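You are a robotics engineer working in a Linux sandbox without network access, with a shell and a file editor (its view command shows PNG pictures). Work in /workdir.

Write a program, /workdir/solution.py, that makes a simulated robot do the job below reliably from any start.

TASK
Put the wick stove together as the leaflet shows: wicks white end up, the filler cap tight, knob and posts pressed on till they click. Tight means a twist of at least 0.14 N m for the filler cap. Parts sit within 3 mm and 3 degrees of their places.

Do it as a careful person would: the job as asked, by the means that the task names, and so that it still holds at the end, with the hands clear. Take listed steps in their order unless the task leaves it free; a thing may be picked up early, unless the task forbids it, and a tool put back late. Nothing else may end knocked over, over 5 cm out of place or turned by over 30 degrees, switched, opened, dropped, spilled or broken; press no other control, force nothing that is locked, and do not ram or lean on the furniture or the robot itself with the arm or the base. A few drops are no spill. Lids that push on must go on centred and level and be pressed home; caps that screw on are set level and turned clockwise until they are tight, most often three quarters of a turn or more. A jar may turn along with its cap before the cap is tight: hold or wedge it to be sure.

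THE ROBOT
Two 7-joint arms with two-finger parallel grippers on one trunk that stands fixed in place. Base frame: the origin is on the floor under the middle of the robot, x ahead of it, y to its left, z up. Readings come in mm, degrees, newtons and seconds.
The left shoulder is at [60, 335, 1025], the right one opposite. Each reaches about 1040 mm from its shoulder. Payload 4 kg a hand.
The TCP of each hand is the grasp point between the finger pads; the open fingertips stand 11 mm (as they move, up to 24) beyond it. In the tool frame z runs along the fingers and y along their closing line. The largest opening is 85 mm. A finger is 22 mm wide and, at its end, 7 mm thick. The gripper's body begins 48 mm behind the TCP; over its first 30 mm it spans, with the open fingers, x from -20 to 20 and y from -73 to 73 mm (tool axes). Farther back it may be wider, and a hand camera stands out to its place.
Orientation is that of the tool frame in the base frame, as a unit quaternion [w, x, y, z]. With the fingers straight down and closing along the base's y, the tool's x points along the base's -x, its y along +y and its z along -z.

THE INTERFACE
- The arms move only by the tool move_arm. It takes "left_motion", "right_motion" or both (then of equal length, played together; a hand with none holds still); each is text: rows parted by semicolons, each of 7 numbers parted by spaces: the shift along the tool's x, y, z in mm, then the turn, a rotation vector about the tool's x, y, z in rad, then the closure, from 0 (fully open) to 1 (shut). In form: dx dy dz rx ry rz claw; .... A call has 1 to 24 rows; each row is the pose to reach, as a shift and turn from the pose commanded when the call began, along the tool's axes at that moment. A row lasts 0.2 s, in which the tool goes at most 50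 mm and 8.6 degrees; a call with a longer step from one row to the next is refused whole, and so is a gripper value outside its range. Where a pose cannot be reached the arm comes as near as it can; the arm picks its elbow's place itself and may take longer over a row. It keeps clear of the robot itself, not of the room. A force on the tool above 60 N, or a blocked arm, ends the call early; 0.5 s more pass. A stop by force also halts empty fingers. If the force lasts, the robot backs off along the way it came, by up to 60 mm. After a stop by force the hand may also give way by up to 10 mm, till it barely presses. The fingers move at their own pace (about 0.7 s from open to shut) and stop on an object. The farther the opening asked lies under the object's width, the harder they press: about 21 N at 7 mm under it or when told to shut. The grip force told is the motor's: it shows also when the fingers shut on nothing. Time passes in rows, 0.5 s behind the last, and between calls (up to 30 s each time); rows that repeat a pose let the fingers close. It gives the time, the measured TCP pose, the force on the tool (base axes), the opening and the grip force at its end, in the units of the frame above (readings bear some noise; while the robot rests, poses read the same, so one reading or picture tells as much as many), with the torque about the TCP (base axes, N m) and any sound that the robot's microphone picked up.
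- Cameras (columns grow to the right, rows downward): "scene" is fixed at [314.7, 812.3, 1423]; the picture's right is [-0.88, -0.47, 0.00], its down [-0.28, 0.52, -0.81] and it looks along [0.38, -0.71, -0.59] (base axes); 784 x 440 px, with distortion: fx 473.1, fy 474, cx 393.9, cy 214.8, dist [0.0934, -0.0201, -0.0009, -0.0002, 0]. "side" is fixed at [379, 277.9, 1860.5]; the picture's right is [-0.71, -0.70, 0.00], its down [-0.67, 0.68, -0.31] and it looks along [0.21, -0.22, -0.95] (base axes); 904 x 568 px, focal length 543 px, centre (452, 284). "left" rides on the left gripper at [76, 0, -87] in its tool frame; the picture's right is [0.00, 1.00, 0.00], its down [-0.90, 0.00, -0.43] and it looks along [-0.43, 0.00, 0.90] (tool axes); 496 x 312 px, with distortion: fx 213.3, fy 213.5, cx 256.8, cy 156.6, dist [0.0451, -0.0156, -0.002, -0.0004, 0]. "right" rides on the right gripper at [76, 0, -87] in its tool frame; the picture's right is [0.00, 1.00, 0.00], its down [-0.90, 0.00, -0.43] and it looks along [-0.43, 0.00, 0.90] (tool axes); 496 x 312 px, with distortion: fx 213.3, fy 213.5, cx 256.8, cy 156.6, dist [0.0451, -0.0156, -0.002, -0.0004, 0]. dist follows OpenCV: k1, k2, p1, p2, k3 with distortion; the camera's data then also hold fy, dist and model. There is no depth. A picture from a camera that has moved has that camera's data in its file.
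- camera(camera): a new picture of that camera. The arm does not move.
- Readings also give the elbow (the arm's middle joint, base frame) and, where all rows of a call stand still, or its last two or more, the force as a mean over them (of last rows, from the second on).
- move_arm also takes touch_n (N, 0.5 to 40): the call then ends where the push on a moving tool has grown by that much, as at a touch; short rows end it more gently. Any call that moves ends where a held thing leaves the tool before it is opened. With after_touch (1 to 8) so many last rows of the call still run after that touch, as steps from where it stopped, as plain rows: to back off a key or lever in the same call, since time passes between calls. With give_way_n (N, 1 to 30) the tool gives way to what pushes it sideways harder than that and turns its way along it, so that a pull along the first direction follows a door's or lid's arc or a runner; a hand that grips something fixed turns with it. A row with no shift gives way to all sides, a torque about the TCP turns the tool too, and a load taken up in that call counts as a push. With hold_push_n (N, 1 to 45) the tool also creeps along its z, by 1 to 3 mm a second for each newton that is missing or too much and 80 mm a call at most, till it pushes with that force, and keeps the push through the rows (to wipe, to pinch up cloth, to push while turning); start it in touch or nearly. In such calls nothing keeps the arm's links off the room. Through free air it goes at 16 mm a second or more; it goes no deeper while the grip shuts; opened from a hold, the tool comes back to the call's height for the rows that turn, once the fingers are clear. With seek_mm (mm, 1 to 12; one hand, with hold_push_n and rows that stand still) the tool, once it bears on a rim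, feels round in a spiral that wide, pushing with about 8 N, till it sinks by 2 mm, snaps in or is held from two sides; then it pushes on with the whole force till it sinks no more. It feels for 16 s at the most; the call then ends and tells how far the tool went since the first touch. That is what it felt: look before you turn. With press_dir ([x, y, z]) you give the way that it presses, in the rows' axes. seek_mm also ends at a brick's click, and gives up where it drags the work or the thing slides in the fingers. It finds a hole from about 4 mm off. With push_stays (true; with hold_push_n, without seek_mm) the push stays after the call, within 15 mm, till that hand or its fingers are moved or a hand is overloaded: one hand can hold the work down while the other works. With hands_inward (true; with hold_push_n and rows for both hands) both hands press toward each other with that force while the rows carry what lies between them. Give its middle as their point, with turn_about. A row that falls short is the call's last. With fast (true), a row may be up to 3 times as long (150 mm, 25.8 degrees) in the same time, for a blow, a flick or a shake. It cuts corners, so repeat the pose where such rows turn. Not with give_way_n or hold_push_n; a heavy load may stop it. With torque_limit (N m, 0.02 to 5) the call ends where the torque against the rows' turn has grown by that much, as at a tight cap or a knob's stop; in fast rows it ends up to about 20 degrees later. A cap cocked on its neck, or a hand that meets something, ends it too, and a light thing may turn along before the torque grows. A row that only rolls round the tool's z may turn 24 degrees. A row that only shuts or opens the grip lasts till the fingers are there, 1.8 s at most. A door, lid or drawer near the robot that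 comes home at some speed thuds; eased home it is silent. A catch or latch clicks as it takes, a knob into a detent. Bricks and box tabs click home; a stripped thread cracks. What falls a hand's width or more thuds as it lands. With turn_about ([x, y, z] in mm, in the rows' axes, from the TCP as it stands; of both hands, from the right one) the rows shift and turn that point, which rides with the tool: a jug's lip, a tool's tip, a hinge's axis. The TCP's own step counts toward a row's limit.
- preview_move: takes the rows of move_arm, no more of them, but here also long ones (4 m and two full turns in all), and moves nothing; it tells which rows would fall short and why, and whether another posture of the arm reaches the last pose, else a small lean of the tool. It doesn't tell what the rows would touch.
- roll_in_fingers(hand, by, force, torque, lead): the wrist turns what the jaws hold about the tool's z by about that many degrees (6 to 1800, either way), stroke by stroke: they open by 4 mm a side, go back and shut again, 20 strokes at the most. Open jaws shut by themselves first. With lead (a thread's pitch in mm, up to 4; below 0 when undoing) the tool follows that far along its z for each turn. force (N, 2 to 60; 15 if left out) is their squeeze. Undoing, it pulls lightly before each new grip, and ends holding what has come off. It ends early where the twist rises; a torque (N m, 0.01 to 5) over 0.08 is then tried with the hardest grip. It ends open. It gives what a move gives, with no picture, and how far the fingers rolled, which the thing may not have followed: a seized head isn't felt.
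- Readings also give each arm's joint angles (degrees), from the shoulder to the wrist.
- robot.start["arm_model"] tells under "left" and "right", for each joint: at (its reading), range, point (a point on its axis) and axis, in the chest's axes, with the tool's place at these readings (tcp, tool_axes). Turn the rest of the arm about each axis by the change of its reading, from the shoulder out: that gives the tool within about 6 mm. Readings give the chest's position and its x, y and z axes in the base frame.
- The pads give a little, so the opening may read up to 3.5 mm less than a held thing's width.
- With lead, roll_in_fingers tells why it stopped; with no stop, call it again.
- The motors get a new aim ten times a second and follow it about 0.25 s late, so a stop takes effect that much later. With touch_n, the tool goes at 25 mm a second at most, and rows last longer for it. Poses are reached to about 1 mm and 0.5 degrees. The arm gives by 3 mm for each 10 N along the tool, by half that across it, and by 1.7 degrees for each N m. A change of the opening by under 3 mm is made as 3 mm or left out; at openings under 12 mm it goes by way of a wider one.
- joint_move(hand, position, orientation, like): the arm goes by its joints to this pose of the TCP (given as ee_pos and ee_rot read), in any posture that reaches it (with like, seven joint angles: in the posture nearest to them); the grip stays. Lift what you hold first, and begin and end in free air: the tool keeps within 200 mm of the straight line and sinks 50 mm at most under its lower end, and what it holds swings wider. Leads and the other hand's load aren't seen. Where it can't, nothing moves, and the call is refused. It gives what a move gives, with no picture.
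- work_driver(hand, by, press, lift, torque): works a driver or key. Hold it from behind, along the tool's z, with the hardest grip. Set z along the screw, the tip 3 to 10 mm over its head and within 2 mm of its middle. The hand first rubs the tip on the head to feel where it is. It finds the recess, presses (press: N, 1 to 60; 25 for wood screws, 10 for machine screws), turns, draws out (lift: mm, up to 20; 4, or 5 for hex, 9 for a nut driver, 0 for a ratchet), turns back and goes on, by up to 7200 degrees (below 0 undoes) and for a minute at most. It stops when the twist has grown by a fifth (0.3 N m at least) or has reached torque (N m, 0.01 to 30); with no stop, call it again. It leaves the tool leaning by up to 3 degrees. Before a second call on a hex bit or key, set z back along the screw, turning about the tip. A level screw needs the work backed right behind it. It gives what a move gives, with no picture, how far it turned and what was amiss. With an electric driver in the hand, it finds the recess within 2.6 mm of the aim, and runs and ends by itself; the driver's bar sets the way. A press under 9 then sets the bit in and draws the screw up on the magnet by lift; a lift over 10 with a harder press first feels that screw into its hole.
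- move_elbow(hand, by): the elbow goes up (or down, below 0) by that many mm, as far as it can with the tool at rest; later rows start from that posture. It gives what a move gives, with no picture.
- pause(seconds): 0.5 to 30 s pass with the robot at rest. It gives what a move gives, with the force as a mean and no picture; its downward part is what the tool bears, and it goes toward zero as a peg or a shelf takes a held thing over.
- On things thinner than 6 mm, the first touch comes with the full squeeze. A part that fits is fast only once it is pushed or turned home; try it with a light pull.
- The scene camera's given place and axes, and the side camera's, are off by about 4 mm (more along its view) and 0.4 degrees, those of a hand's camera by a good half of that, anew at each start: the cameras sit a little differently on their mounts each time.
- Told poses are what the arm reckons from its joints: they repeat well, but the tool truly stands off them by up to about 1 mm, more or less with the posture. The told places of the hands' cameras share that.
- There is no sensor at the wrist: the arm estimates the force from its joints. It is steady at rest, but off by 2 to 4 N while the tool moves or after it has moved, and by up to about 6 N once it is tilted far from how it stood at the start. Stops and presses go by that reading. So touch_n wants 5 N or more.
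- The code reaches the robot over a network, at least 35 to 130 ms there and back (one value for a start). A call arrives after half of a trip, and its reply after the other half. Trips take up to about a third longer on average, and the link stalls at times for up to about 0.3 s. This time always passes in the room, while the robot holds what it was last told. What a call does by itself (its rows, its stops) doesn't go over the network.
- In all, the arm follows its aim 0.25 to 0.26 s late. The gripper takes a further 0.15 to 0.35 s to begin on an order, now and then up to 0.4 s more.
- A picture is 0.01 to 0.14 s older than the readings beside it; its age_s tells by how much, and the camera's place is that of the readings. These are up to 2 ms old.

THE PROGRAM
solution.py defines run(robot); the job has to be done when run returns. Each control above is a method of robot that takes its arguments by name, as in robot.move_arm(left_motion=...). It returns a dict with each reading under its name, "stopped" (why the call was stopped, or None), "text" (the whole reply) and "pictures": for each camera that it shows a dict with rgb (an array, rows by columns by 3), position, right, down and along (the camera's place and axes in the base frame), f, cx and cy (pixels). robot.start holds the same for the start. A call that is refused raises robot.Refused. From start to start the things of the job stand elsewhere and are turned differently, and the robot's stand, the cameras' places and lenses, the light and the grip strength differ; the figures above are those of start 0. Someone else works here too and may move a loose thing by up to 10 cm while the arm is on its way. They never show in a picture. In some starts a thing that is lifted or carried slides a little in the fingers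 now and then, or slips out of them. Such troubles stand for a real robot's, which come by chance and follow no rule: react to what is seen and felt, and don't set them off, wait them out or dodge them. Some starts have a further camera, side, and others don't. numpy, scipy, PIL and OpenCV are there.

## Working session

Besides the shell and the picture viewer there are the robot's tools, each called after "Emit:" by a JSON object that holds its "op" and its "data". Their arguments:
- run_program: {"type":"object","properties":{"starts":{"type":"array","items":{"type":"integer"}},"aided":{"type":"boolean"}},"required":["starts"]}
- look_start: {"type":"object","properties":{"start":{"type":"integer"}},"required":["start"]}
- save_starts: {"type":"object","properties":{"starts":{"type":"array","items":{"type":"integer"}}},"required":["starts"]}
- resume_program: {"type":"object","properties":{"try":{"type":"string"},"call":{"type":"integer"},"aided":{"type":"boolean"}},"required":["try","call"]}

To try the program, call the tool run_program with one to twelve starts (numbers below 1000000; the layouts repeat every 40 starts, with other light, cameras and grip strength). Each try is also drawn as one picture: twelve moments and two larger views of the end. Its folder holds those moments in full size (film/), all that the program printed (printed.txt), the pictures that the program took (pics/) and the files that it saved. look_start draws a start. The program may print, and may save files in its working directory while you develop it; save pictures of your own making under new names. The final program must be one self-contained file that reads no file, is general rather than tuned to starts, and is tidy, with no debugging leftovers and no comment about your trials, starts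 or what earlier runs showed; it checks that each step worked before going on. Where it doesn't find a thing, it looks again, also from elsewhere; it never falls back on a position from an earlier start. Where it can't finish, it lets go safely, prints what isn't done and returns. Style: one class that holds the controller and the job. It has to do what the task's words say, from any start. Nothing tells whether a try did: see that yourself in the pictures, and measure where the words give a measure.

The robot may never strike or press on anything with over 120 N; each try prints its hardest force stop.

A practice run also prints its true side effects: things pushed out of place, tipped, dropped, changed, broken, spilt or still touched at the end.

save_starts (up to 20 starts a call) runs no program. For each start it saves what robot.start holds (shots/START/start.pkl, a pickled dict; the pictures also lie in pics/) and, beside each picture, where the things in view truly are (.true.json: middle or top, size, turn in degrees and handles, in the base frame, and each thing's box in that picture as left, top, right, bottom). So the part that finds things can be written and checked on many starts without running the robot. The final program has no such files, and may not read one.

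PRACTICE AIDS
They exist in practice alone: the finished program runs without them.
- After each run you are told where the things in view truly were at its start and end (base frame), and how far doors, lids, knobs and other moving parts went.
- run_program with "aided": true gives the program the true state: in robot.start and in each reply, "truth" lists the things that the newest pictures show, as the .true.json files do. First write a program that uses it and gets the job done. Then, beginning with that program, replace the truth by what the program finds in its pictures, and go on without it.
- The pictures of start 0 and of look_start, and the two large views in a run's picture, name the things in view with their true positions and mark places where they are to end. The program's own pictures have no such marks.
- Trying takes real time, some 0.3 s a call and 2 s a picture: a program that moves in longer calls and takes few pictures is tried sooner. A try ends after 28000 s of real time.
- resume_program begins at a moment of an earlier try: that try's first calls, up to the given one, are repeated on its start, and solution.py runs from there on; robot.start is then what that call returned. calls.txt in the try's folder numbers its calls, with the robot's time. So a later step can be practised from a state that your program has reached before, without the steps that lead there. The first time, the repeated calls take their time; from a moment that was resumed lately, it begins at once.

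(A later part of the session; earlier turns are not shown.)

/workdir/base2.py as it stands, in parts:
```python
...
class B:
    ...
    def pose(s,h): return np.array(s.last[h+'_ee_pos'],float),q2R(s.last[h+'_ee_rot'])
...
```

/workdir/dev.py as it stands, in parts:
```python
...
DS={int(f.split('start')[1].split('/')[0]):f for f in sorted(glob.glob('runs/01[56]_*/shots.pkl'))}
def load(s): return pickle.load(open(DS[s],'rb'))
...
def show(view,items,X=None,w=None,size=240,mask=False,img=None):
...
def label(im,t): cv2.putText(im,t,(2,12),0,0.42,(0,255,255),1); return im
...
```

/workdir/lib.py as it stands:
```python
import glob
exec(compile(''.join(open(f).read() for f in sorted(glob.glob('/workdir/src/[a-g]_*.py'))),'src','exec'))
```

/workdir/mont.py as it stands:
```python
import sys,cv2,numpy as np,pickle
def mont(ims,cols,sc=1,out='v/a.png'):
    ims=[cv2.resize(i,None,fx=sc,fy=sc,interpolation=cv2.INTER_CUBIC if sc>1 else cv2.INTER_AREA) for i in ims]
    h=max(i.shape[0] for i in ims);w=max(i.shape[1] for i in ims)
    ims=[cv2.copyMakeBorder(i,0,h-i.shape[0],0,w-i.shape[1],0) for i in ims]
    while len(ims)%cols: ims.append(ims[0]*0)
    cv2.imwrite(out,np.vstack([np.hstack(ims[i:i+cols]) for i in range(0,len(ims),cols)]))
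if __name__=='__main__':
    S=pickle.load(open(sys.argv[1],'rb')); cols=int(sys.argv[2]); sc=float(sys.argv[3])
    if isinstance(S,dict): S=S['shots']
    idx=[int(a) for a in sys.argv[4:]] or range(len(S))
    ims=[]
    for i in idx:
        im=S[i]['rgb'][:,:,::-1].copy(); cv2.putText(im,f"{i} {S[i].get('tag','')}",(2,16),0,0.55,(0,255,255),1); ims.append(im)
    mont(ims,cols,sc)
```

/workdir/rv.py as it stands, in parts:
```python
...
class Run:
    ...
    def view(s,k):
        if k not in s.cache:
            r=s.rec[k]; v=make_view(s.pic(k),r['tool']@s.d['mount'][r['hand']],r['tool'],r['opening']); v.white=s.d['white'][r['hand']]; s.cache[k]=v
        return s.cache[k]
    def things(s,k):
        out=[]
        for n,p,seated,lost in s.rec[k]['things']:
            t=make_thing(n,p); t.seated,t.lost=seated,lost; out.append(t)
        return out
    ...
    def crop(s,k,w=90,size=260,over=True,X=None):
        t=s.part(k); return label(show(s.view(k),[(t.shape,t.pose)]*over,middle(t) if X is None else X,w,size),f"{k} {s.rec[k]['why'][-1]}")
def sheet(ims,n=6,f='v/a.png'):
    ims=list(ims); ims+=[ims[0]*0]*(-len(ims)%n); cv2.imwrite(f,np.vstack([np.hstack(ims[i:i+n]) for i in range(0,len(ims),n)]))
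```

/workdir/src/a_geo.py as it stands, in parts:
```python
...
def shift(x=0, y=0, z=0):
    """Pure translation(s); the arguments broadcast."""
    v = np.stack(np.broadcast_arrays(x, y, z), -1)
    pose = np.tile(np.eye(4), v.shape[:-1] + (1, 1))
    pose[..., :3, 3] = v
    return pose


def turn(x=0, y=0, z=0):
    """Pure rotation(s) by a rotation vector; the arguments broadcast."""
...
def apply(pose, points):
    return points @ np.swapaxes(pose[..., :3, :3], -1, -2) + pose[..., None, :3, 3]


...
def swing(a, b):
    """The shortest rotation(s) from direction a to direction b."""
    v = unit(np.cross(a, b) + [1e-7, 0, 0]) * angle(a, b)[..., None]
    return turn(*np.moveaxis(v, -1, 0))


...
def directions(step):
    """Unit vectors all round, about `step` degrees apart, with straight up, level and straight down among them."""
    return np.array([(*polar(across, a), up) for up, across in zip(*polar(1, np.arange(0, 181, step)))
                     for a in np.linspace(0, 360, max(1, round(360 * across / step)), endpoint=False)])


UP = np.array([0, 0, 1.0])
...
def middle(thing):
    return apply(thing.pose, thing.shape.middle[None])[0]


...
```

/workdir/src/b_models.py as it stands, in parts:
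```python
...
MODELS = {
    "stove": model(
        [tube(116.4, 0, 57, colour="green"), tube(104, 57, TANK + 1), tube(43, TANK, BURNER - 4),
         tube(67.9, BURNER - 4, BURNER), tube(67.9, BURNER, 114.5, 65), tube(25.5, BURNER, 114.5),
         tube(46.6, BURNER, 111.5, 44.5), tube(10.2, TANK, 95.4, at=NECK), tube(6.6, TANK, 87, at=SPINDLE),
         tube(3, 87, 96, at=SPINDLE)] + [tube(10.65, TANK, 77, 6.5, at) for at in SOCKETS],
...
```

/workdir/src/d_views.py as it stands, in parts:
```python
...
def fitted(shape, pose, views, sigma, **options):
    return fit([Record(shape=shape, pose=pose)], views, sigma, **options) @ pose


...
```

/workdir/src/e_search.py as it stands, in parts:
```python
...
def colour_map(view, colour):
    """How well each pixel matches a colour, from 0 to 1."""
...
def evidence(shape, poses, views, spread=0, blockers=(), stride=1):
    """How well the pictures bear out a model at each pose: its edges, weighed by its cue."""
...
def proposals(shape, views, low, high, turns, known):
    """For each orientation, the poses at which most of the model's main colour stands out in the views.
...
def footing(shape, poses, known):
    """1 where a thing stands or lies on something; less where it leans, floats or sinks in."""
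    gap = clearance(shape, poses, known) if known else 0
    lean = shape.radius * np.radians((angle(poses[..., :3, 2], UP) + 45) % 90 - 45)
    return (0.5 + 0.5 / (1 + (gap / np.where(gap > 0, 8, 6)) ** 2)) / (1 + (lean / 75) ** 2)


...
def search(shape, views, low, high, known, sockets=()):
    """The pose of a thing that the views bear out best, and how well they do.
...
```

```bash
cd /workdir; grep -n -A80 "locate flame" runs/019_start5/log.txt | cut -c1-220 | head -110
```

```text
79:348/70  locate flame spreader [-190.  -309.    12.9] T0 {'ev': 0.35, 's': 0.41} err[ 0.2 -0.4  0.5] T0/0
80-348/70  plan flame spreader left c0.5 w12/28 pitch0 at[-0.   0.  34.7] drop0
81-355/71  pick ev0.31 moved[0.5 0.1 0.9] w13.4 f39.1 err[ 0.7 -0.3  1.3] T0/0
82-358/72    sight hold[1.3 0.1 1.5]r[-0.   1.1  0. ] err[1.  0.7 6.6] T1/0
83-361/73   register [-0.2 -0.1  0.4]r[ 0.  -0.1 -0. ] err[ 1.1 -0.1  6.3] T0/2
84-363/73    tap True z190.8 F[-1.0, 0.9, 1.6]
85-366/73    tap True z191.0 F[0.0, -1.4, 1.5]
86-369/73    tap True z190.7 F[-1.4, -0.1, 2.3]
87-372/73    tap True z190.9 F[0.8, 0.2, 0.9]
88-375/73    tap True z191.0 F[0.3, -1.3, 1.8]
89-378/73    tap True z191.5 F[0.3, -1.3, 1.4]
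90-381/73    tap True z190.9 F[-1.2, 0.3, 1.9]
91-385/74    sight hold[1.  0.1 1. ]r[-0.1  1.   0. ] err[ 2.  -0.2  5.5] T1/1
92-388/75   register [-0.1  0.1  0.3]r[-0.  -0.1 -0.1] err[1.8 0.5 5. ] T0/2
93-390/75    tap True z192.4 F[1.0, -0.8, 1.5]
94-393/75    tap True z192.6 F[-0.9, -0.1, 1.1]
95-396/75    tap True z189.9 F[-2.0, -0.2, 2.4]
96-399/75    tap True z189.7 F[0.2, -0.9, 1.9]
97-402/75    tap True z189.8 F[-1.3, 0.1, 1.2]
98-405/75    tap True z190.2 F[-0.1, -1.0, 1.1]
99-408/75    tap True z189.4 F[-1.3, -1.3, 0.9]
100-411/75 TROUBLE bring>insert it doesn't go onto its seat {'ev': 0.31, 's': 0.41}
101:426/77  locate flame spreader [-189.7 -308.    13. ] T0 {'ev': 0.31, 's': 0.4} err[ 0.4 -0.5  0.7] T0/0
102-426/77  plan flame spreader left c0.5 w12/28 pitch0 at[-0.   0.  34.7] drop0
103-433/78  pick ev0.32 moved[0.2 0.1 0.6] w14.1 f38.4 err[ 0.5 -0.3  1.1] T1/0
104-436/79    sight hold[-0.8  0.   0.8]r[-0.  -2.1  0. ] err[-0.3  0.7  0.1] T2/1
105-439/80   register [-0.3  0.2  0.2]r[-0.  -0.1 -0.1] err[-0.4  1.   0.4] T0/1
106-441/80    tap True z184.6 F[-1.1, 0.1, 2.8]
107-444/81  confirm ev0.22 misfit0.26 err[0.5 0.8 0.6] T0/0
108-448/83  locate outer chimney [  94.4 -206.5   45.2] T0 {'ev': 0.22, 's': 0.35} err[0.5 0.1 0.9] T0/0
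109-448/83  plan outer chimney left c1.9 w2/18 pitch15 at[-43.8 -20.5  99.5] drop0
110-454/84  pick ev0.25 moved[0.2 0.1 0.1] w3.2 f34.0 err[0.5 0.3 1. ] T0/0
111-457/85    sight hold[ 1.1 -1.3  0.1]r[0.9 1.  0.1] err[-0.3  0.8  0.2] T1/2
112-461/86   register [ 0.4 -0.   0.4]r[-0.1  0.  -0.1] err[0.4 1.1 0.1] T0/1
113-463/86    tap True z106.7 F[-1.2, -0.5, 1.4]
114-466/87  confirm ev0.18 misfit0.43 err[-0.2  1.5 -0.8] T1/0
115-474/89  locate heat shield [  55.5 -345.7   52.2] T0 {'ev': 0.18, 's': 0.32} err[ 0.7 -0.1  0.9] T0/0
116-474/89  plan heat shield right c1.7 w2/18 pitch30 at[ 50.7 -39.1 113.7] drop0
117-479/90  pick ev0.23 moved[-0.2 -0.8 -0.8] w3.2 f33.7 err[ 0.4 -0.4  0.1] T1/0
118-480/90    ! ['stopped in row 5 (right hand): the held thing left the tool']
119-480/90 TROUBLE bring>insert>travel it slipped out of the fingers {'ev': 0.23, 's': 0.32}
120-501/98  locate heat shield [  61.8 -352.2   50.5] T0 {'ev': 0.23, 's': 0.34} err[ 0.1 -0.8 -0.8] T0/0 cpu14
121-501/98  plan heat shield right c1.8 w2/18 pitch30 at[ 38.8 -50.8 113.7] drop0
122-506/99  pick ev0.27 moved[-0.2  0.2  0. ] w3.2 f34.5 err[-0.  -0.6 -0.8] T0/0
123-509/100    sight hold[-0.3 -1.1  0.9]r[0.6 0.3 0.2] err[-0.5  1.1 -1.2] T1/1
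124-513/101   register [-0.1 -0.1 -0.1]r[-0. -0.  0.] err[-0.3  0.4 -1.7] T0/0
125-515/101    tap True z105.4 F[0.6, 0.4, -0.9]
126-518/102  confirm ev0.22 misfit0.74 err[-0.3 -0.  -1.3] T1/0
127-522/104 locate post rack [ -60.3 -350.3   82.2] T0 {'ev': 0.22, 's': 0.28} 
128-538/110  plan post left c1.0 w12/28 pitch15 at[  1.9  -1.9 147.8] drop0
129-545/111  pick ev0.16 moved[-0.2  1.   0. ] w12.2 f38.2 err[-0.2  0.7  0.9] T0/0
130-549/112    sight hold[ 0.3 -0.3  0. ]r[0.1 0.1 0. ] err[-0.2 -0.4  0.5] T0/0
131-552/113   register [-0.3  0.5  0.1]r[0.  0.  0.2] err[ 0.  -0.4  0.5] T0/0
132-554/113    tap True z63.4 F[-0.6, 0.2, 4.1]
133-555/113    ! ['heard: snap']
134-555/113  press True F[-5.0, 0.1, 27.7]
135-556/113 TROUBLE bring>release the arm didn't get there {'ev': 0.16, 's': 0.28}
136-557/113    ! ['heard: pop']
137-561/115 Traceback (most recent call last):
138-  File "solution.py", line 1576, in run
139-    try: s.run()
140-         ~~~~~^^
141-  File "solution.py", line 970, in run
142-    self.complete(step)
143-    ~~~~~~~~~~~~~^^^^^^
144-  File "solution.py", line 988, in complete
145-    self.bring(part, step)
146-    ~~~~~~~~~~^^^^^^^^^^^^
147-  File "solution.py", line 1534, in f
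148-    try: r = getattr(StoveAssembly, name)(s, *a, **k)
149-             ~~~~~~~~~~~~~~~~~~~~~~~~~~~~^^^^^^^^^^^^
150-  File "solution.py", line 1001, in bring
151-    self.locate(part)
152-    ~~~~~~~~~~~^^^^^^
153-  File "solution.py", line 1534, in f
154-    try: r = getattr(StoveAssembly, name)(s, *a, **k)
155-             ~~~~~~~~~~~~~~~~~~~~~~~~~~~~^^^^^^^^^^^^
156-  File "solution.py", line 1129, in locate
157-    pose, score = search(shape, part.views + wide * shape.rod, *self.region(middle(part), 30 if shape.rod else 60, height),
158-                  ~~~~~~^^^^^^^^^^^^^^^^^^^^^^^^^^^^^^^^^^^^^^^^^^^^^^^^^^^^^^^^^^^^^^^^^^^^^^^^^^^^^^^^^^^^^^^^^^^^^^^^^^^
159-                         self.others(part), seats)
160-                         ^^^^^^^^^^^^^^^^^^^^^^^^^
161-  File "solution.py", line 1547, in f
162-    r = g(*a, **k)
163-  File "solution.py", line 720, in search
164-    poses = proposals(shape, views, np.array(low, float), np.array(high, float), turns, known)
165-  File "solution.py", line 627, in proposals
166-    volume = coverage(cells[:, None], views, [cue_map(shape, view) for view in views]).astype(np.float32)
167-             ^^^^^^^^^^^^^^^^^^^^^^^^^^^^^^^^^^^^^^^^^^^^^^^^^^^^^^^^^^^^^^^^^^^^^^^^^^^^^^^^
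168-AttributeError: 'float' object has no attribute 'astype'
169-
170-561/115 END t1176.4 real929 cpu119
```

```bash
cd /workdir; grep -n -A14 "^552 " runs/019_start5/moves.txt | cut -c1-330; echo; sed -n '/^355 /,/^364 /p' runs/019_start5/moves.txt | cut -c1-260
```

```text
355 t803.5 move_ l n2  p[424.2, -177.7, 778.2] F[-0.2, -0.2, 1.9] w13.4 f39.1 J[44, 60, -24, 63, 24, 61, 64] 
#  pick ev0.31 moved[0.5 0.1 0.9] w13.4 f39.1 err[ 0.7 -0.3  1.3] T0/0
356 t805.5 move_ l n7  p[424.2, -178.1, 897.0] F[1.1, -0.3, -1.6] w13.4 f39.7 J[44, 53, -26, 56, 21, 75, 66] 
357 t809.9 move_ l n19  p[613.9, 130.7, 981.8] F[-0.8, -0.5, 0.9] w13.4 f38.8 J[21, 41, 3, 58, -2, 81, -18] 
#    sight hold[1.3 0.1 1.5]r[-0.   1.1  0. ] err[1.  0.7 6.6] T1/0
359 t810.9 move_ l n2  p[614.1, 130.5, 982.5] F[-1.2, -0.4, 0.2] w13.4 f39.0 J[21, 42, 3, 56, -2, 83, -18] 
360 t812.1 move_ l n3 {'touch_n': 7} p[613.6, 129.8, 977.4] F[-0.4, -0.9, 0.3] w13.4 f38.6 J[21, 42, 3, 56, -2, 82, -18] 
#   register [-0.2 -0.1  0.4]r[ 0.  -0.1 -0. ] err[ 1.1 -0.1  6.3] T0/2
362 t813.3 move_ l n2 {'touch_n': 7} p[613.8, 131.4, 974.6] F[-1.2, -0.8, 0.9] w13.4 f38.6 J[21, 42, 3, 57, -2, 82, -18] 
363 t815.7 move_ l n15 {'touch_n': 7} p[613.5, 130.5, 969.5] F[-1.0, 0.9, 1.6] w13.4 f38.9 J[21, 42, 3, 58, -2, 81, -18] ['stopped in row 9 (left hand): TOUCH']
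#    tap True z190.8 F[-1.0, 0.9, 1.6]
364 t816.7 move_ l n2  p[613.2, 130.4, 973.6] F[-1.3, 0.2, -0.1] w13.4 f38.8 J[21, 42, 3, 57, -2, 81, -18] 
```

```bash
cd /workdir; cat > z1.py <<'E'
from rv import *
R=Run('019_start5')
ims=[R.crop(k,w=110,size=300) for k in (71,72,73,74,75)]+[R.crop(k,w=110,size=300,over=False) for k in (71,72,73,74,75)]
sheet(ims,5)
for k in (70,71,72,73,74,75):
    for u in R.rec[k]['truth']:
        if u['name'] in('flame spreader','inner chimney'): print(k,u['name'],u['centre'],u['tilt'])
E
python z1.py
```

```text
70 inner chimney [615.0, 130.0, 891.0] 0
70 flame spreader [424.0, -178.0, 755.0] 0
71 inner chimney [615.0, 130.0, 891.0] 0
71 flame spreader [424.0, -178.0, 755.0] 0
72 inner chimney [615.0, 130.0, 891.0] 0
72 flame spreader [614.0, 130.0, 952.0] 0
73 inner chimney [615.0, 130.0, 891.0] 0
73 flame spreader [613.0, 130.0, 948.0] 2
74 inner chimney [615.0, 130.0, 891.0] 0
74 flame spreader [613.0, 131.0, 952.0] 1
75 inner chimney [615.0, 130.0, 891.0] 0
75 flame spreader [613.0, 130.0, 950.0] 2
```

View /workdir/v/a.png

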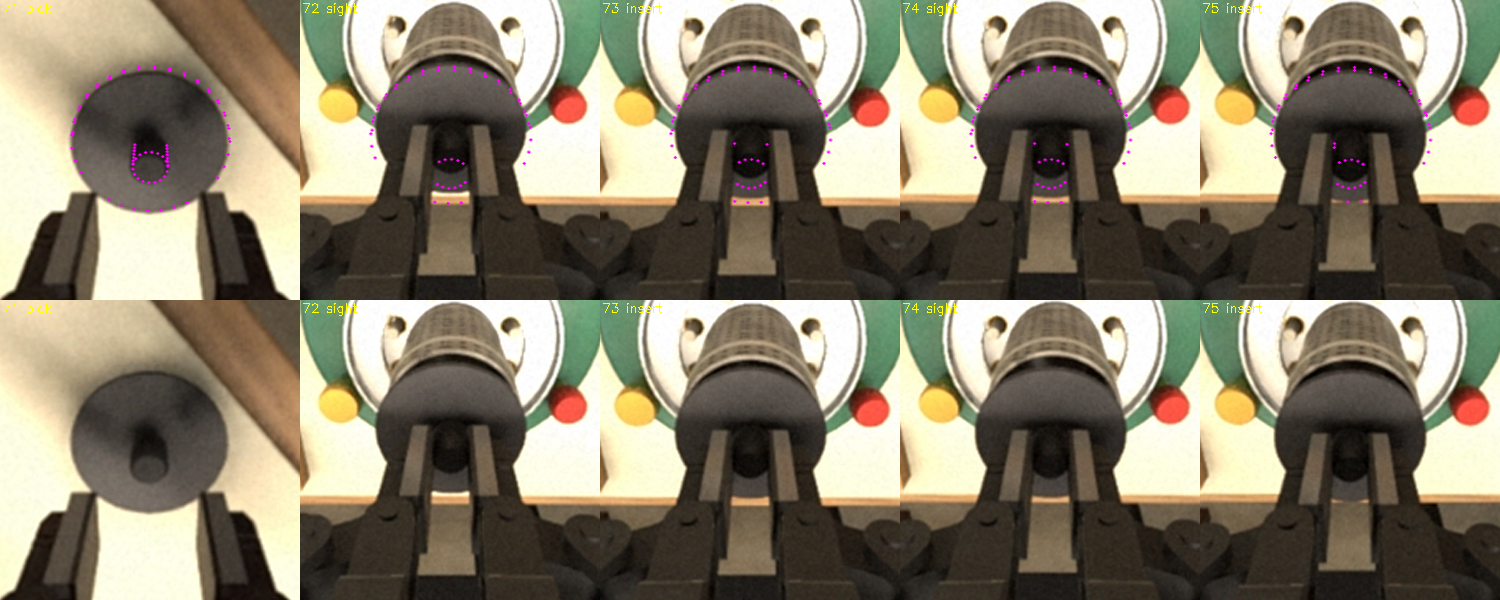

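```bash
cd /workdir; tail -22 runs/019_start5/moves.txt | head -12| cut -c1-400; grep -a -E "^55[2-9] " runs/019_start5/moves.txt | cut -c1-400; grep -a -E "^55[2-9]" runs/019_start5/calls.txt | cut -c1-600
```

```text
             ~~~~~~~~~~~~~~~~~~~~~~~~~~~~^^^^^^^^^^^^
  File "solution.py", line 1001, in bring
    self.locate(part)
    ~~~~~~~~~~~^^^^^^
  File "solution.py", line 1534, in f
    try: r = getattr(StoveAssembly, name)(s, *a, **k)
             ~~~~~~~~~~~~~~~~~~~~~~~~~~~~^^^^^^^^^^^^
  File "solution.py", line 1129, in locate
    pose, score = search(shape, part.views + wide * shape.rod, *self.region(middle(part), 30 if shape.rod else 60, height),
                  ~~~~~~^^^^^^^^^^^^^^^^^^^^^^^^^^^^^^^^^^^^^^^^^^^^^^^^^^^^^^^^^^^^^^^^^^^^^^^^^^^^^^^^^^^^^^^^^^^^^^^^^^^
                         self.others(part), seats)
                         ^^^^^^^^^^^^^^^^^^^^^^^^^
553 t1158.2 move_ l n2 {'touch_n': 7} p[657.2, 206.1, 970.3] F[-0.4, -1.6, 1.6] w12.2 f38.7 J[23, 42, 8, 61, 10, 74, -79] 
554 t1162.3 move_ l n21 {'touch_n': 7} p[657.8, 205.5, 953.7] F[-0.6, 0.2, 4.1] w12.2 f38.6 J[23, 43, 8, 62, 9, 72, -80] ['stopped in row 18 (left hand): TOUCH']
555 t1167.5 move_ l n23 {'touch_n': 26} p[657.5, 205.0, 952.2] F[-5.0, 0.1, 27.7] w12.2 f38.5 J[23, 43, 8, 63, 10, 71, -80] ['heard: snap']
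556 t1168.5 move_ l n2  p[657.5, 205.1, 952.2] F[-0.7, -0.8, 11.8] w12.2 f38.8 J[23, 43, 8, 63, 10, 71, -80] 
557 t1170.3 move_ l n2  p[657.6, 206.0, 969.2] F[-0.2, 1.0, 0.6] w12.2 f39.1 J[23, 42, 8, 60, 9, 75, -79] ['heard: pop']
558 t1172.7 move_ l n9  p[643.3, 254.1, 1020.7] F[0.6, -1.1, 1.1] w84.8 f0.1 J[-11, 37, -16, 64, -10, 74, -14] 
552 1157.1 s camera
553 1158.2 s move_arm
554 1162.3 s move_arm
555 1167.5 s move_arm
556 1168.5 s move_arm
557 1170.3 s move_arm
558 1172.7 s move_arm
559 1172.8 s camera
```

```bash
cd /workdir; cat > z2.py <<'E'
from rv import *
import sys
R=Run(sys.argv[1]); ks=[int(a) for a in sys.argv[2:]]
sheet([label(show(R.view(k),[]),str(k)) for k in ks],3)
E
python z2.py 019_start9 84 85 86 87 88 89; cp v/a.png v/b.png; python z2.py 019_start27 65 66 67 68 69 70 63 64 71
```

```text
(no output)
```

View /workdir/v/b.png

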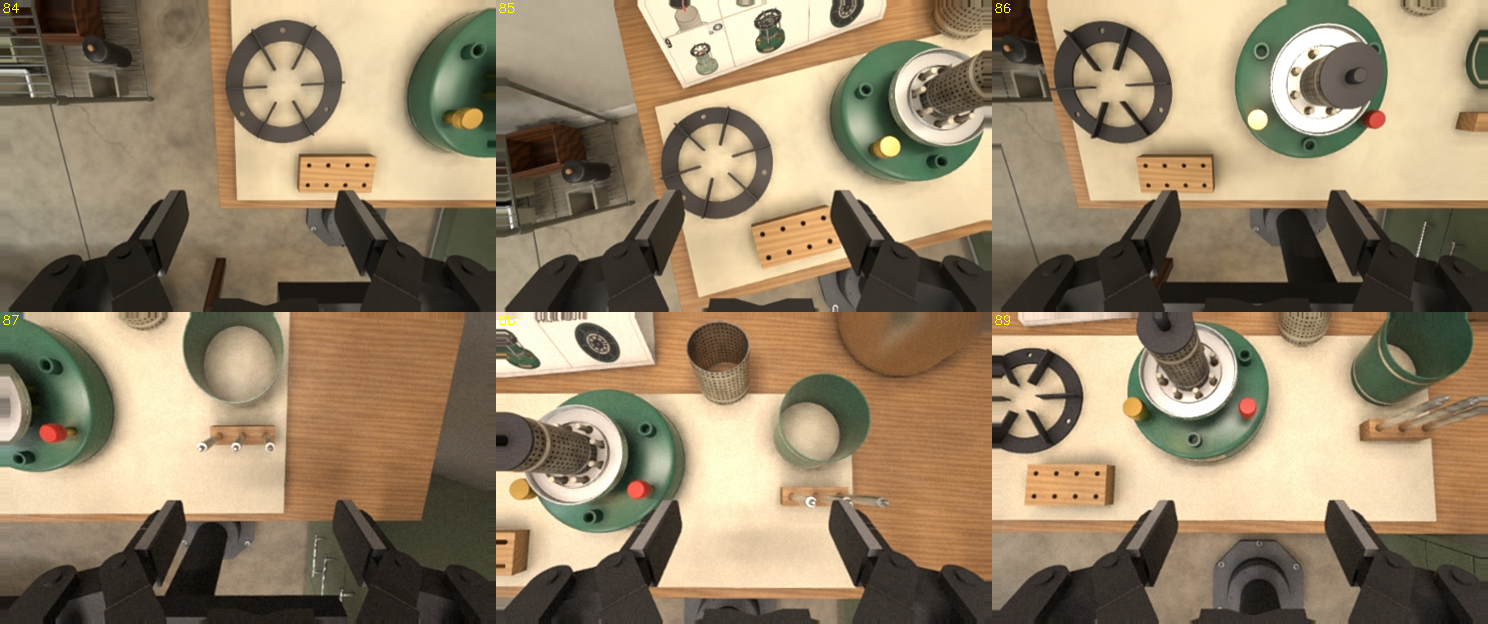

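View /workdir/v/a.png

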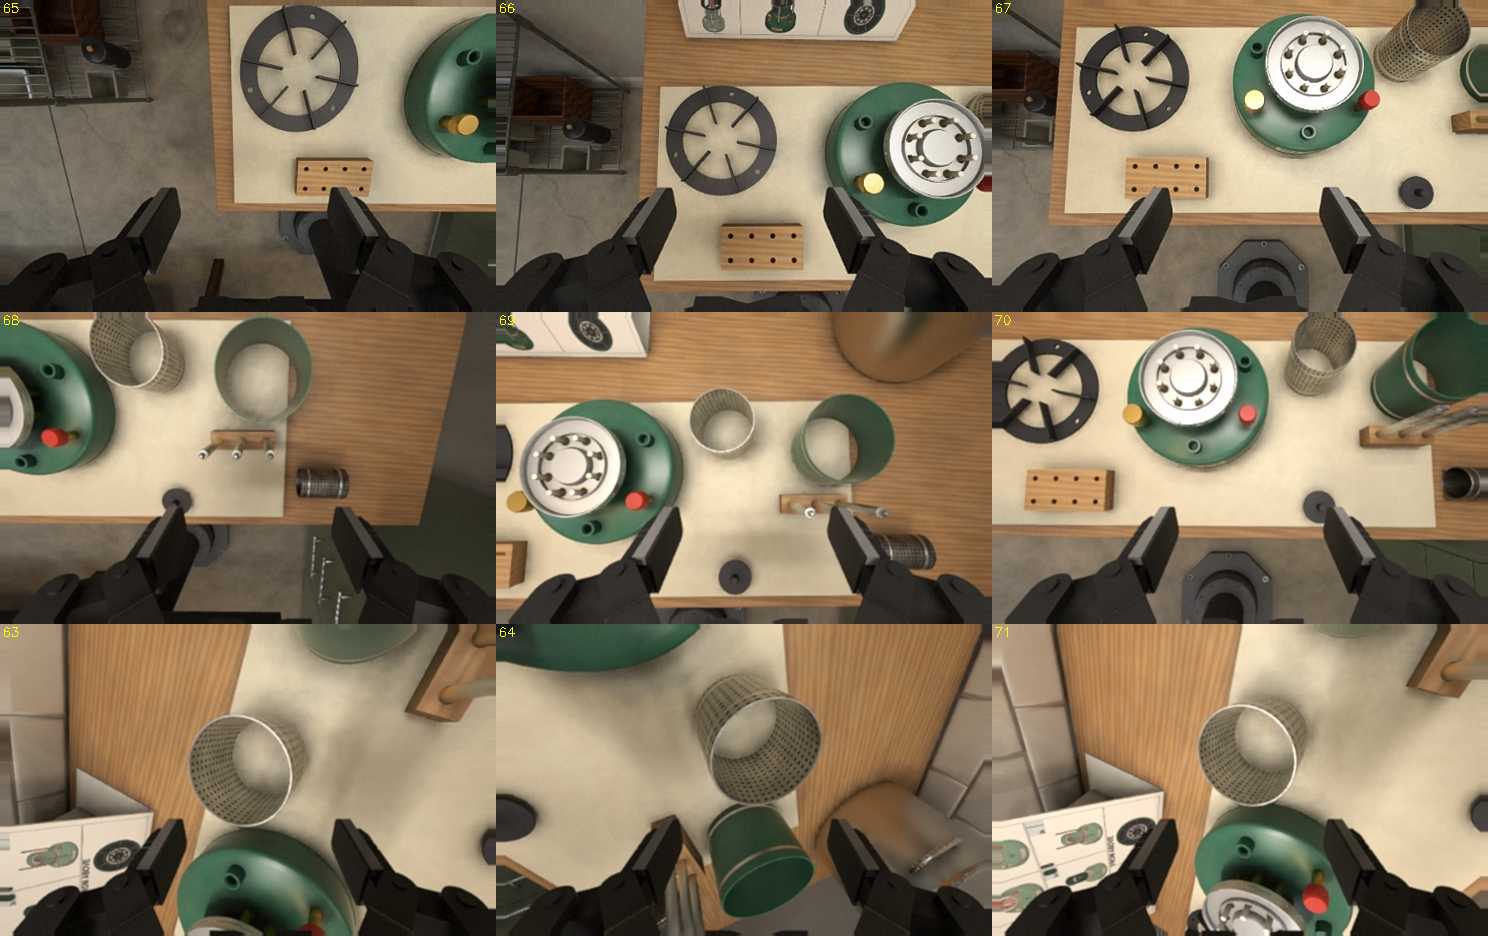

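```bash
cd /workdir; cat y1.py; python - <<'E'
from dev import *
print(sorted(DS))
d=load(sorted(DS)[0]); print(d.keys()); print([(v['cam'],v.get('tag')) for v in d['shots']]); print(d['shots'][3].keys())
E
ls runs | grep -E "^01[789]"
```

```text
from rv import *
import sys,time
def sets():
    for tag in sys.argv[1:]:
        if '_' in tag:
            R=Run(tag); W=np.array([t['centre'] for k in (9,10) for t in R.rec[k]['truth'] if t['name']=='stove wick'])
            yield tag,[R.view(k) for k in range(1,9)],R.things(1)[0].pose,np.array([W[:,0].max()+140,W[:,1].max()-290,742])
        else:
            d=prep(int(tag)); whiten(d); S=np.r_[d['O']+[40,-20],742]
            yield tag,[v['view'] for v in d['shots'] if v['tag'] in('survey','stove') and v['phase']==0],shift(*S+[12,-8,-11])@turn(z=40),S
for tag,V,rough,S in sets():
    t0=time.time(); c=rough[:3,3]
    P,sc=search(MODELS['stove'],V[:6],c-[40,40,24],c+[40,40,24],[]); out=f"{tag} {sc:.2f} {P[:3,3]-S} y{rotation_vector(P)[2]:.1f} {time.time()-t0:.0f}s"
    known=[make_thing('stove',P),make_thing('bench',shift(*P[:3,3]))]
    for n,st,at in(('wick',WICK_STANDS,(-160,236,0)),('post',POST_STANDS,(-60,-350,0))):
        t0=time.time(); B,sc=search(rack(MODELS[n+' block'],MODELS[n],st),V[:6],P[:3,3]+[-200,-375,0],P[:3,3]+[110,375,0],known); known.append(make_thing(n+' block',B))
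        out+=f" | {sc:.2f} {B[:3,3]-S-at} y{(rotation_vector(B)[2]+90)%180-90:.1f} {time.time()-t0:.0f}s"
    print(out,flush=True)
[4, 5, 9, 12, 13, 15, 22, 27, 31, 33, 38]
dict_keys(['shots', 'truth', 'O'])
[('left', 'survey'), ('left', 'survey'), ('left', 'stove'), ('left', 'pan support'), ('left', 'pan support'), ('left', 'filler cap'), ('left', 'filler cap'), ('left', 'wicks'), ('right', 'survey'), ('right', 'survey'), ('right', 'stove'), ('right', 'inner chimney'), ('right', 'inner chimney'), ('right', 'outer chimney'), ('right', 'outer chimney'), ('right', 'heat shield'), ('right', 'heat shield'), ('right', 'flame spreader'), ('right', 'flame spreader'), ('right', 'wick knob'), ('right', 'wick knob'), ('right', 'support post'), ('right', 'support post'), ('left', 'hover stove wick'), ('left', 'held stove wick'), ('left', 'held stove wick'), ('left', 'hover stove wick'), ('left', 'held stove wick'), ('left', 'held stove wick'), ('left', 'hover stove wick'), ('left', 'held stove wick'), ('left', 'held stove wick'), ('right', 'hover support post'), ('right', 'held support post'), ('right', 'held support post'), ('right', 'hover inner chimney'), ('right', 'held inner chimney'), ('right', 'held inner chimney'), ('scene', 'scene'), ('side', 'side'), ('left', 'survey'), ('left', 'survey'), ('left', 'stove wick'), ('left', 'stove wick'), ('left', 'stove wick'), ('left', 'stove wick'), ('right', 'survey'), ('right', 'survey'), ('right', 'stove wick'), ('right', 'stove wick'), ('right', 'inner chimney'), ('right', 'inner chimney'), ('right', 'support post'), ('right', 'support post')]
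dict_keys(['position', 'right', 'down', 'along', 'f', 'cx', 'cy', 'fy', 'dist', 'model', 'age_s', 'rgb', 'tag', 'cam', 'tool', 'width', 'truth', 'joints', 'elbow', 'of', 'phase'])
017_start1
018_start1
018_start10
018_start16
018_start19
019_start0
019_start10
019_start13
019_start19
019_start21
019_start27
019_start5
019_start9
```

```bash
cd /workdir; cat > z3.py <<'E'
from rv import *
ims=[]
def tex(v):
    g=np.log(v.image.mean(2)+10).astype(np.float32)
    dx,dy=(ndimage.gaussian_filter(g,0.6,o) for o in ((0,1),(1,0)))
    a,b,c=(cv2.GaussianBlur(m,(0,0),2.5) for m in (dx*dx,dy*dy,dx*dy))
    lo=np.sqrt(np.maximum((a+b)/2-np.hypot((a-b)/2,c),0))
    return lo
for tag,k in (('019_start9',88),('019_start27',68),('019_start19',5),('019_start21',5)):
    R=Run(tag); v=R.view(k); lo=tex(v)
    print(tag,np.percentile(lo[v.free],[25,50,75,95]))
    ims+=[show(v,[]),show(v,[],img=colour_map(v,'steel')),show(v,[],img=lo/0.05)]
sheet(ims,3)
E
python z3.py
```

```text
019_start9 [0.01 0.01 0.02 0.07]
019_start27 [0.   0.01 0.01 0.05]
019_start19 [0.   0.   0.01 0.04]
019_start21 [0.01 0.01 0.02 0.06]
```

View /workdir/v/a.png

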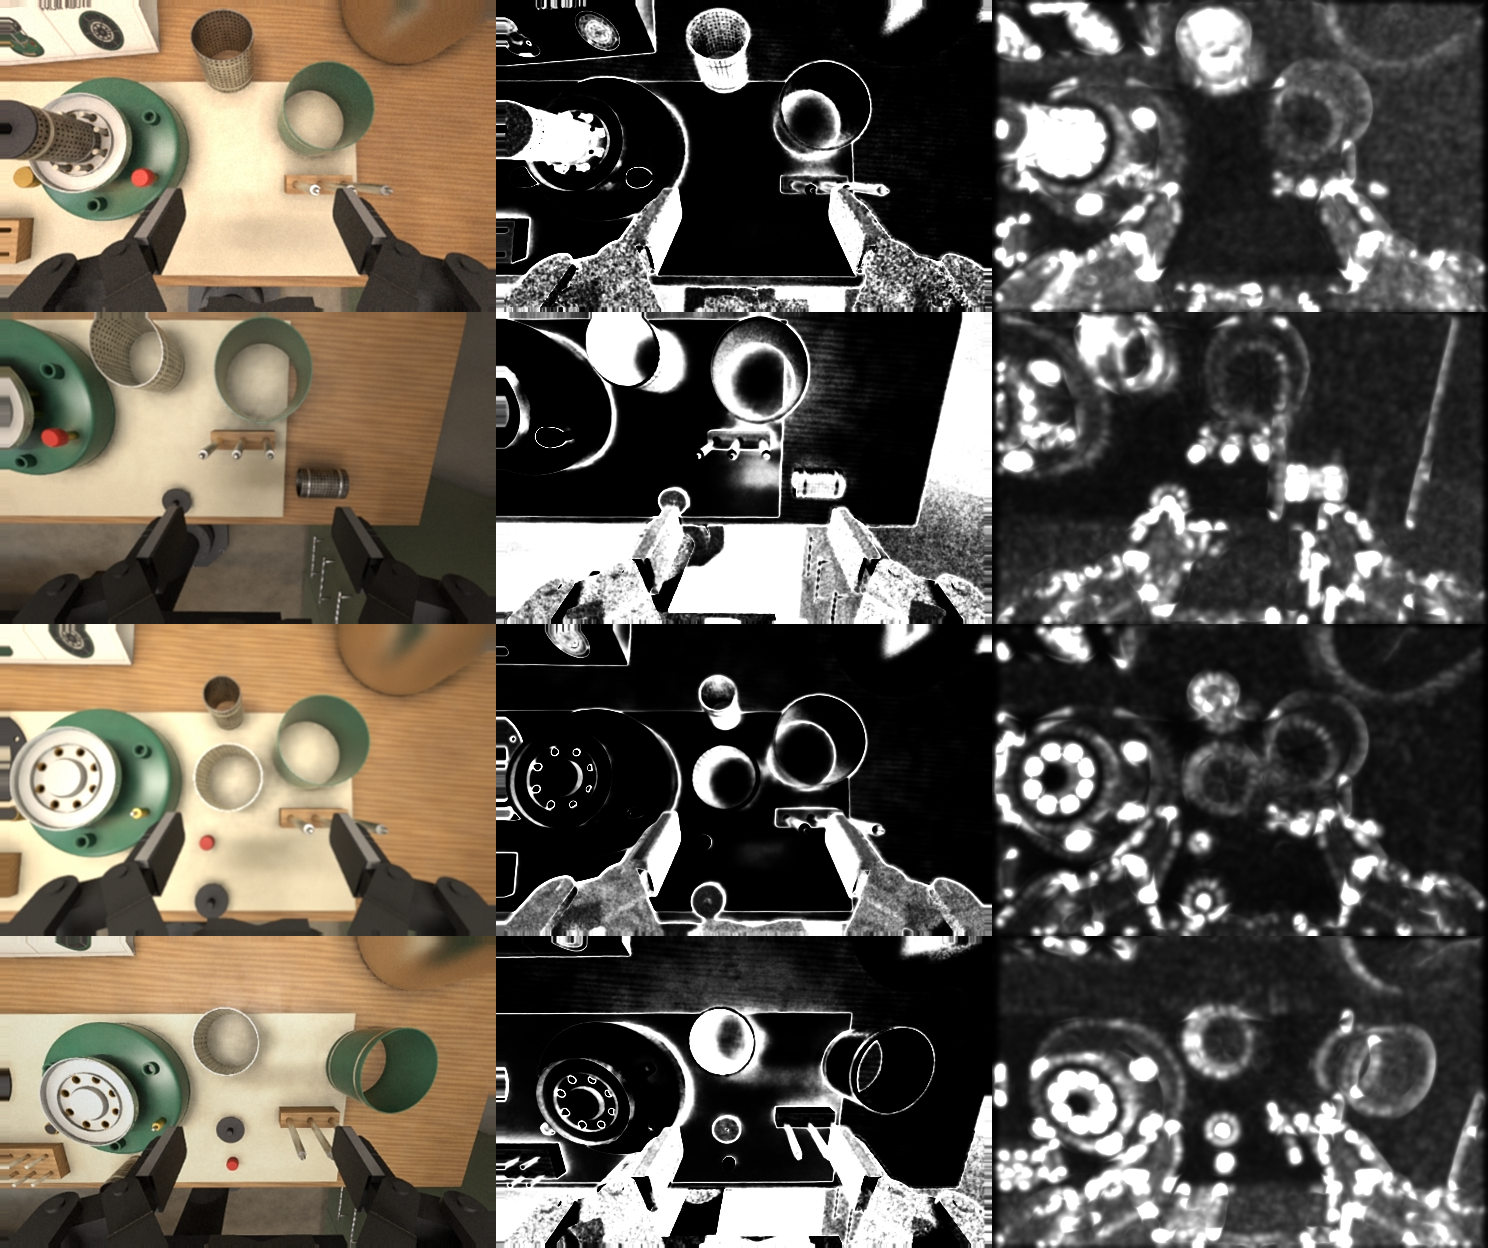

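```bash
cd /workdir; cat > z4.py <<'E'
from rv import *
import time
ims=[]
for tag,name,guess in (('019_start9','outer chimney',lambda c:shift(*c)@turn(y=10)@shift(z=-45)),('019_start27','inner chimney',lambda c:shift(*c)@turn(x=90)@shift(z=-42.5))):
    R=Run(tag); V=[R.view(k) for k in range(1,7)]; T=R.things(9); S=T[0].pose[:3,3]
    print([(t.name,(middle(t)-S).round()) for t in T[2:]])
    u=[u for k in range(1,7) for u in R.rec[k]['truth'] if u['name']==name][0]; print(u, np.array(u['centre'])-S)
    i=[t.name for t in T].index(name); known=T[:i]; sh=MODELS[name]
    P=fitted(sh,guess(u['centre']),V,[3,3,3,8,8,8],blockers=known)
    print('true',evidence(sh,P,V,0,known),evidence(sh,P,V,2,stride=2),footing(sh,P,known),[round(float(evidence(sh,P,[v],0,known)),2) for v in V])
    F=T[i].pose; print('found',evidence(sh,F,V,0,known),evidence(sh,F,V,2,stride=2),footing(sh,F,known),[round(float(evidence(sh,F,[v],0,known)),2) for v in V])
    low,high=np.r_[S[:2]+[-250,-600],S[2]-12],np.r_[S[:2]+[190,470],S[2]]
    axes=directions(15); axes=axes[axes[:,2]>-0.1]
    poses=proposals(sh,V,low,high,swing(UP,axes),known); sc=evidence(sh,poses,V,2,stride=2)*footing(sh,poses,known)
    d=norm(apply(poses,sh.middle[None])[:,0]-u['centre'],axis=1); o=np.argsort(-sc)
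    print(len(poses),'near',(d<15).sum(),'rank',np.nonzero(d[o]<15)[0][:5],sc[o][:3],sc[d<15].max(initial=0))
    ims+=[show(V[k],[(sh,P),(sh,F,(0,255,0))]) for k in (3,4,5)]
sheet(ims,3)
E
python z4.py
```

```text
[('wick rack', array([-160.,  236.,   32.])), ('post rack', array([ -60., -350.,   82.])), ('heat shield', array([  55., -345.,   53.])), ('pan support', array([  2., 340.,   9.])), ('outer chimney', array([-250.,  348.,   61.])), ('inner chimney', array([ -92., -221.,   43.])), ('flame spreader', array([-187., -327.,   13.])), ('filler cap', array([-236.,  463.,   -4.])), ('knob', array([-238., -213.,    2.]))]
{'name': 'outer chimney', 'centre': [829.0, -59.0, 783.0], 'size': [98.0, 98.0, 90.0], 'yaw': -97.0, 'tilt': 10, 'foot_top_z': [729.0, 836.0]} [ 164.83 -188.02   41.1 ]
true 0.35915061426308603 0.4212555598825343 0.6812780522033957 [0.0, 0.03, 0.02, 0.02, 0.32, 0.04]
found 0.2806806443519132 0.33887522398906755 0.9171556099183145 [0.18, 0.1, 0.15, 0.0, 0.0, 0.0]
728 near 44 rank [0 1 2 3 4] [0.31 0.31 0.3 ] 0.30733820559119335
[('wick rack', array([-159.,  236.,   32.])), ('post rack', array([ -60., -350.,   82.])), ('heat shield', array([  38., -383.,   52.])), ('pan support', array([ 30., 310.,   9.])), ('outer chimney', array([  70., -200.,   45.])), ('inner chimney', array([  70., -211.,   53.])), ('flame spreader', array([-188., -213.,   13.])), ('filler cap', array([-211.,  399.,    8.])), ('knob', array([-171.,  141.,    8.]))]
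{'name': 'inner chimney', 'centre': [570.0, -518.0, 758.0], 'size': [58.0, 57.0, 85.0], 'yaw': -1.0, 'tilt': 90, 'foot_top_z': [718.0, 799.0]} [-143.01 -498.38   16.67]
true 0.3142513172905371 0.3653183851582619 0.9446902850242024 [0.0, 0.0, 0.0, 0.19, 0.07, 0.23]
found 0.149680559360399 0.37082080636050235 0.9326100817493567 [0.0, 0.0, 0.15, 0.04, 0.08, 0.1]
728 near 3 rank [ 23 257 260] [0.32 0.31 0.31] 0.27896884459670135
```

View /workdir/v/a.png

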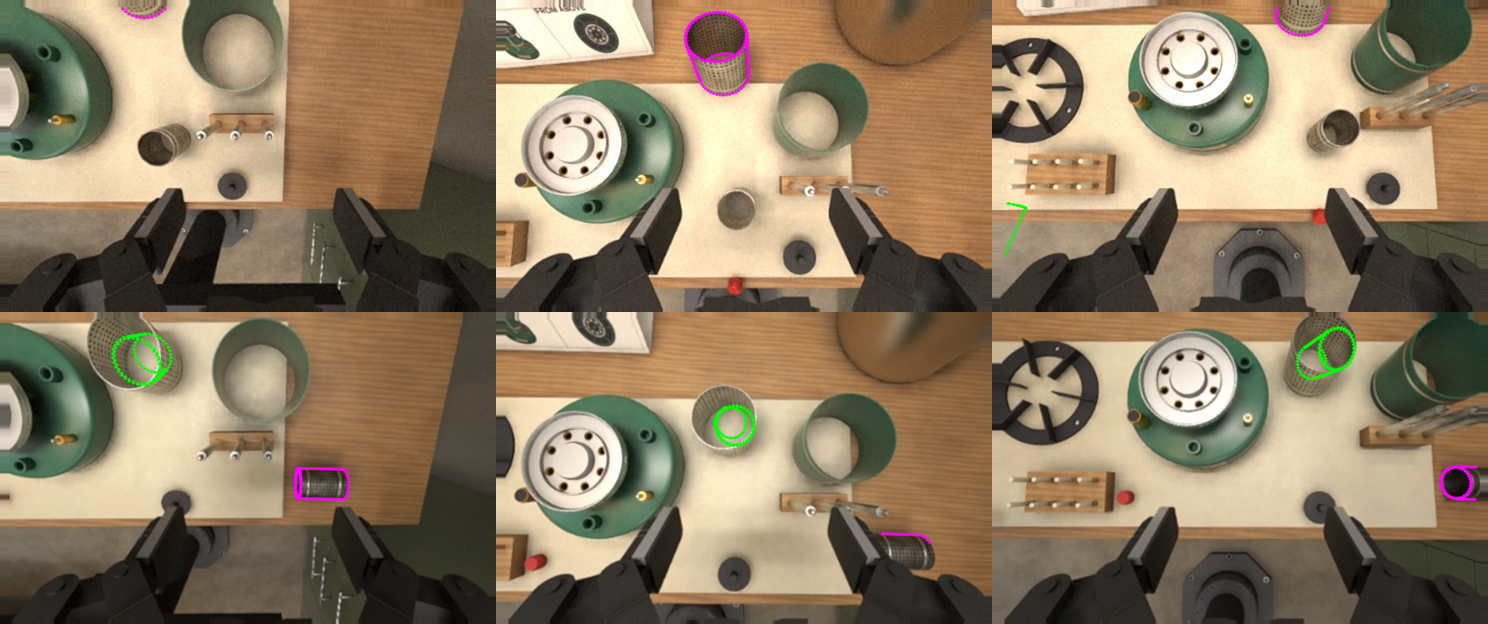

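```bash
cd /workdir; python - <<'E'
import re,glob,collections
L=collections.defaultdict(list);P=collections.defaultdict(list);C=collections.defaultdict(list)
for f in glob.glob('runs/01[89]_*/log.txt'):
    cur=None
    for l in open(f):
        m=re.search(r"locate ([a-z ]+) \[.*'s': ([\d.]+)",l)
        if m: L[m[1]].append(float(m[2]))
        m=re.search(r"plan ([a-z ]+?) (left|right|none)",l)
        if m: cur=m[1]
        m=re.search(r"pick ev([\d.]+)",l)
        if m: P[cur].append(float(m[1]))
        m=re.search(r"confirm ev([\d.]+)",l)
        if m: C[cur].append(float(m[1]))
for n,D in(('locate',L),('pick',P),('confirm',C)):
    print(n)
    for k,v in D.items(): v=sorted(v); print('  ',k,len(v),v[:6],v[len(v)//2])
E
```

```text
locate
   knob 19 [0.29, 0.37, 0.38, 0.41, 0.41, 0.42] 0.43
   filler cap 13 [0.27, 0.28, 0.28, 0.28, 0.29, 0.29] 0.29
   wick rack 8 [0.33, 0.33, 0.34, 0.37, 0.38, 0.39] 0.38
   inner chimney 10 [0.19, 0.27, 0.27, 0.33, 0.35, 0.36] 0.36
   flame spreader 12 [0.31, 0.39, 0.39, 0.4, 0.41, 0.42] 0.44
   outer chimney 12 [0.19, 0.33, 0.33, 0.34, 0.34, 0.34] 0.35
   heat shield 10 [0.32, 0.32, 0.34, 0.34, 0.36, 0.37] 0.37
   post rack 6 [0.22, 0.23, 0.25, 0.26, 0.27, 0.28] 0.26
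   pan support 5 [0.46, 0.5, 0.51, 0.54, 0.54] 0.51
   wick 4 [0.28, 0.28, 0.28, 0.33] 0.28
   post 4 [0.08, 0.08, 0.08, 0.27] 0.08
pick
   knob 19 [0.13, 0.24, 0.26, 0.29, 0.3, 0.32] 0.35
   filler cap 12 [0.23, 0.25, 0.3, 0.3, 0.3, 0.32] 0.32
   wick 89 [0.14, 0.17, 0.18, 0.21, 0.21, 0.22] 0.4
   inner chimney 10 [0.18, 0.21, 0.26, 0.27, 0.29, 0.29] 0.29
   flame spreader 11 [0.27, 0.28, 0.29, 0.31, 0.32, 0.34] 0.34
   outer chimney 11 [0.2, 0.21, 0.21, 0.22, 0.24, 0.25] 0.25
   heat shield 10 [0.21, 0.23, 0.27, 0.27, 0.27, 0.27] 0.27
   post 16 [0.14, 0.14, 0.15, 0.15, 0.16, 0.16] 0.17
   pan support 5 [0.32, 0.34, 0.36, 0.36, 0.38] 0.36
confirm
   knob 11 [0.32, 0.35, 0.36, 0.36, 0.37, 0.37] 0.37
   filler cap 22 [0.19, 0.21, 0.21, 0.22, 0.22, 0.22] 0.24
   wick 85 [0.12, 0.12, 0.12, 0.12, 0.13, 0.13] 0.23
   inner chimney 10 [0.21, 0.22, 0.27, 0.27, 0.28, 0.32] 0.32
   flame spreader 10 [0.16, 0.22, 0.25, 0.26, 0.28, 0.29] 0.29
   outer chimney 9 [0.15, 0.16, 0.18, 0.19, 0.2, 0.23] 0.2
   heat shield 9 [0.19, 0.2, 0.22, 0.22, 0.24, 0.24] 0.24
   post 14 [0.13, 0.14, 0.14, 0.16, 0.17, 0.19] 0.2
   pan support 5 [0.28, 0.32, 0.33, 0.33, 0.34] 0.33
```

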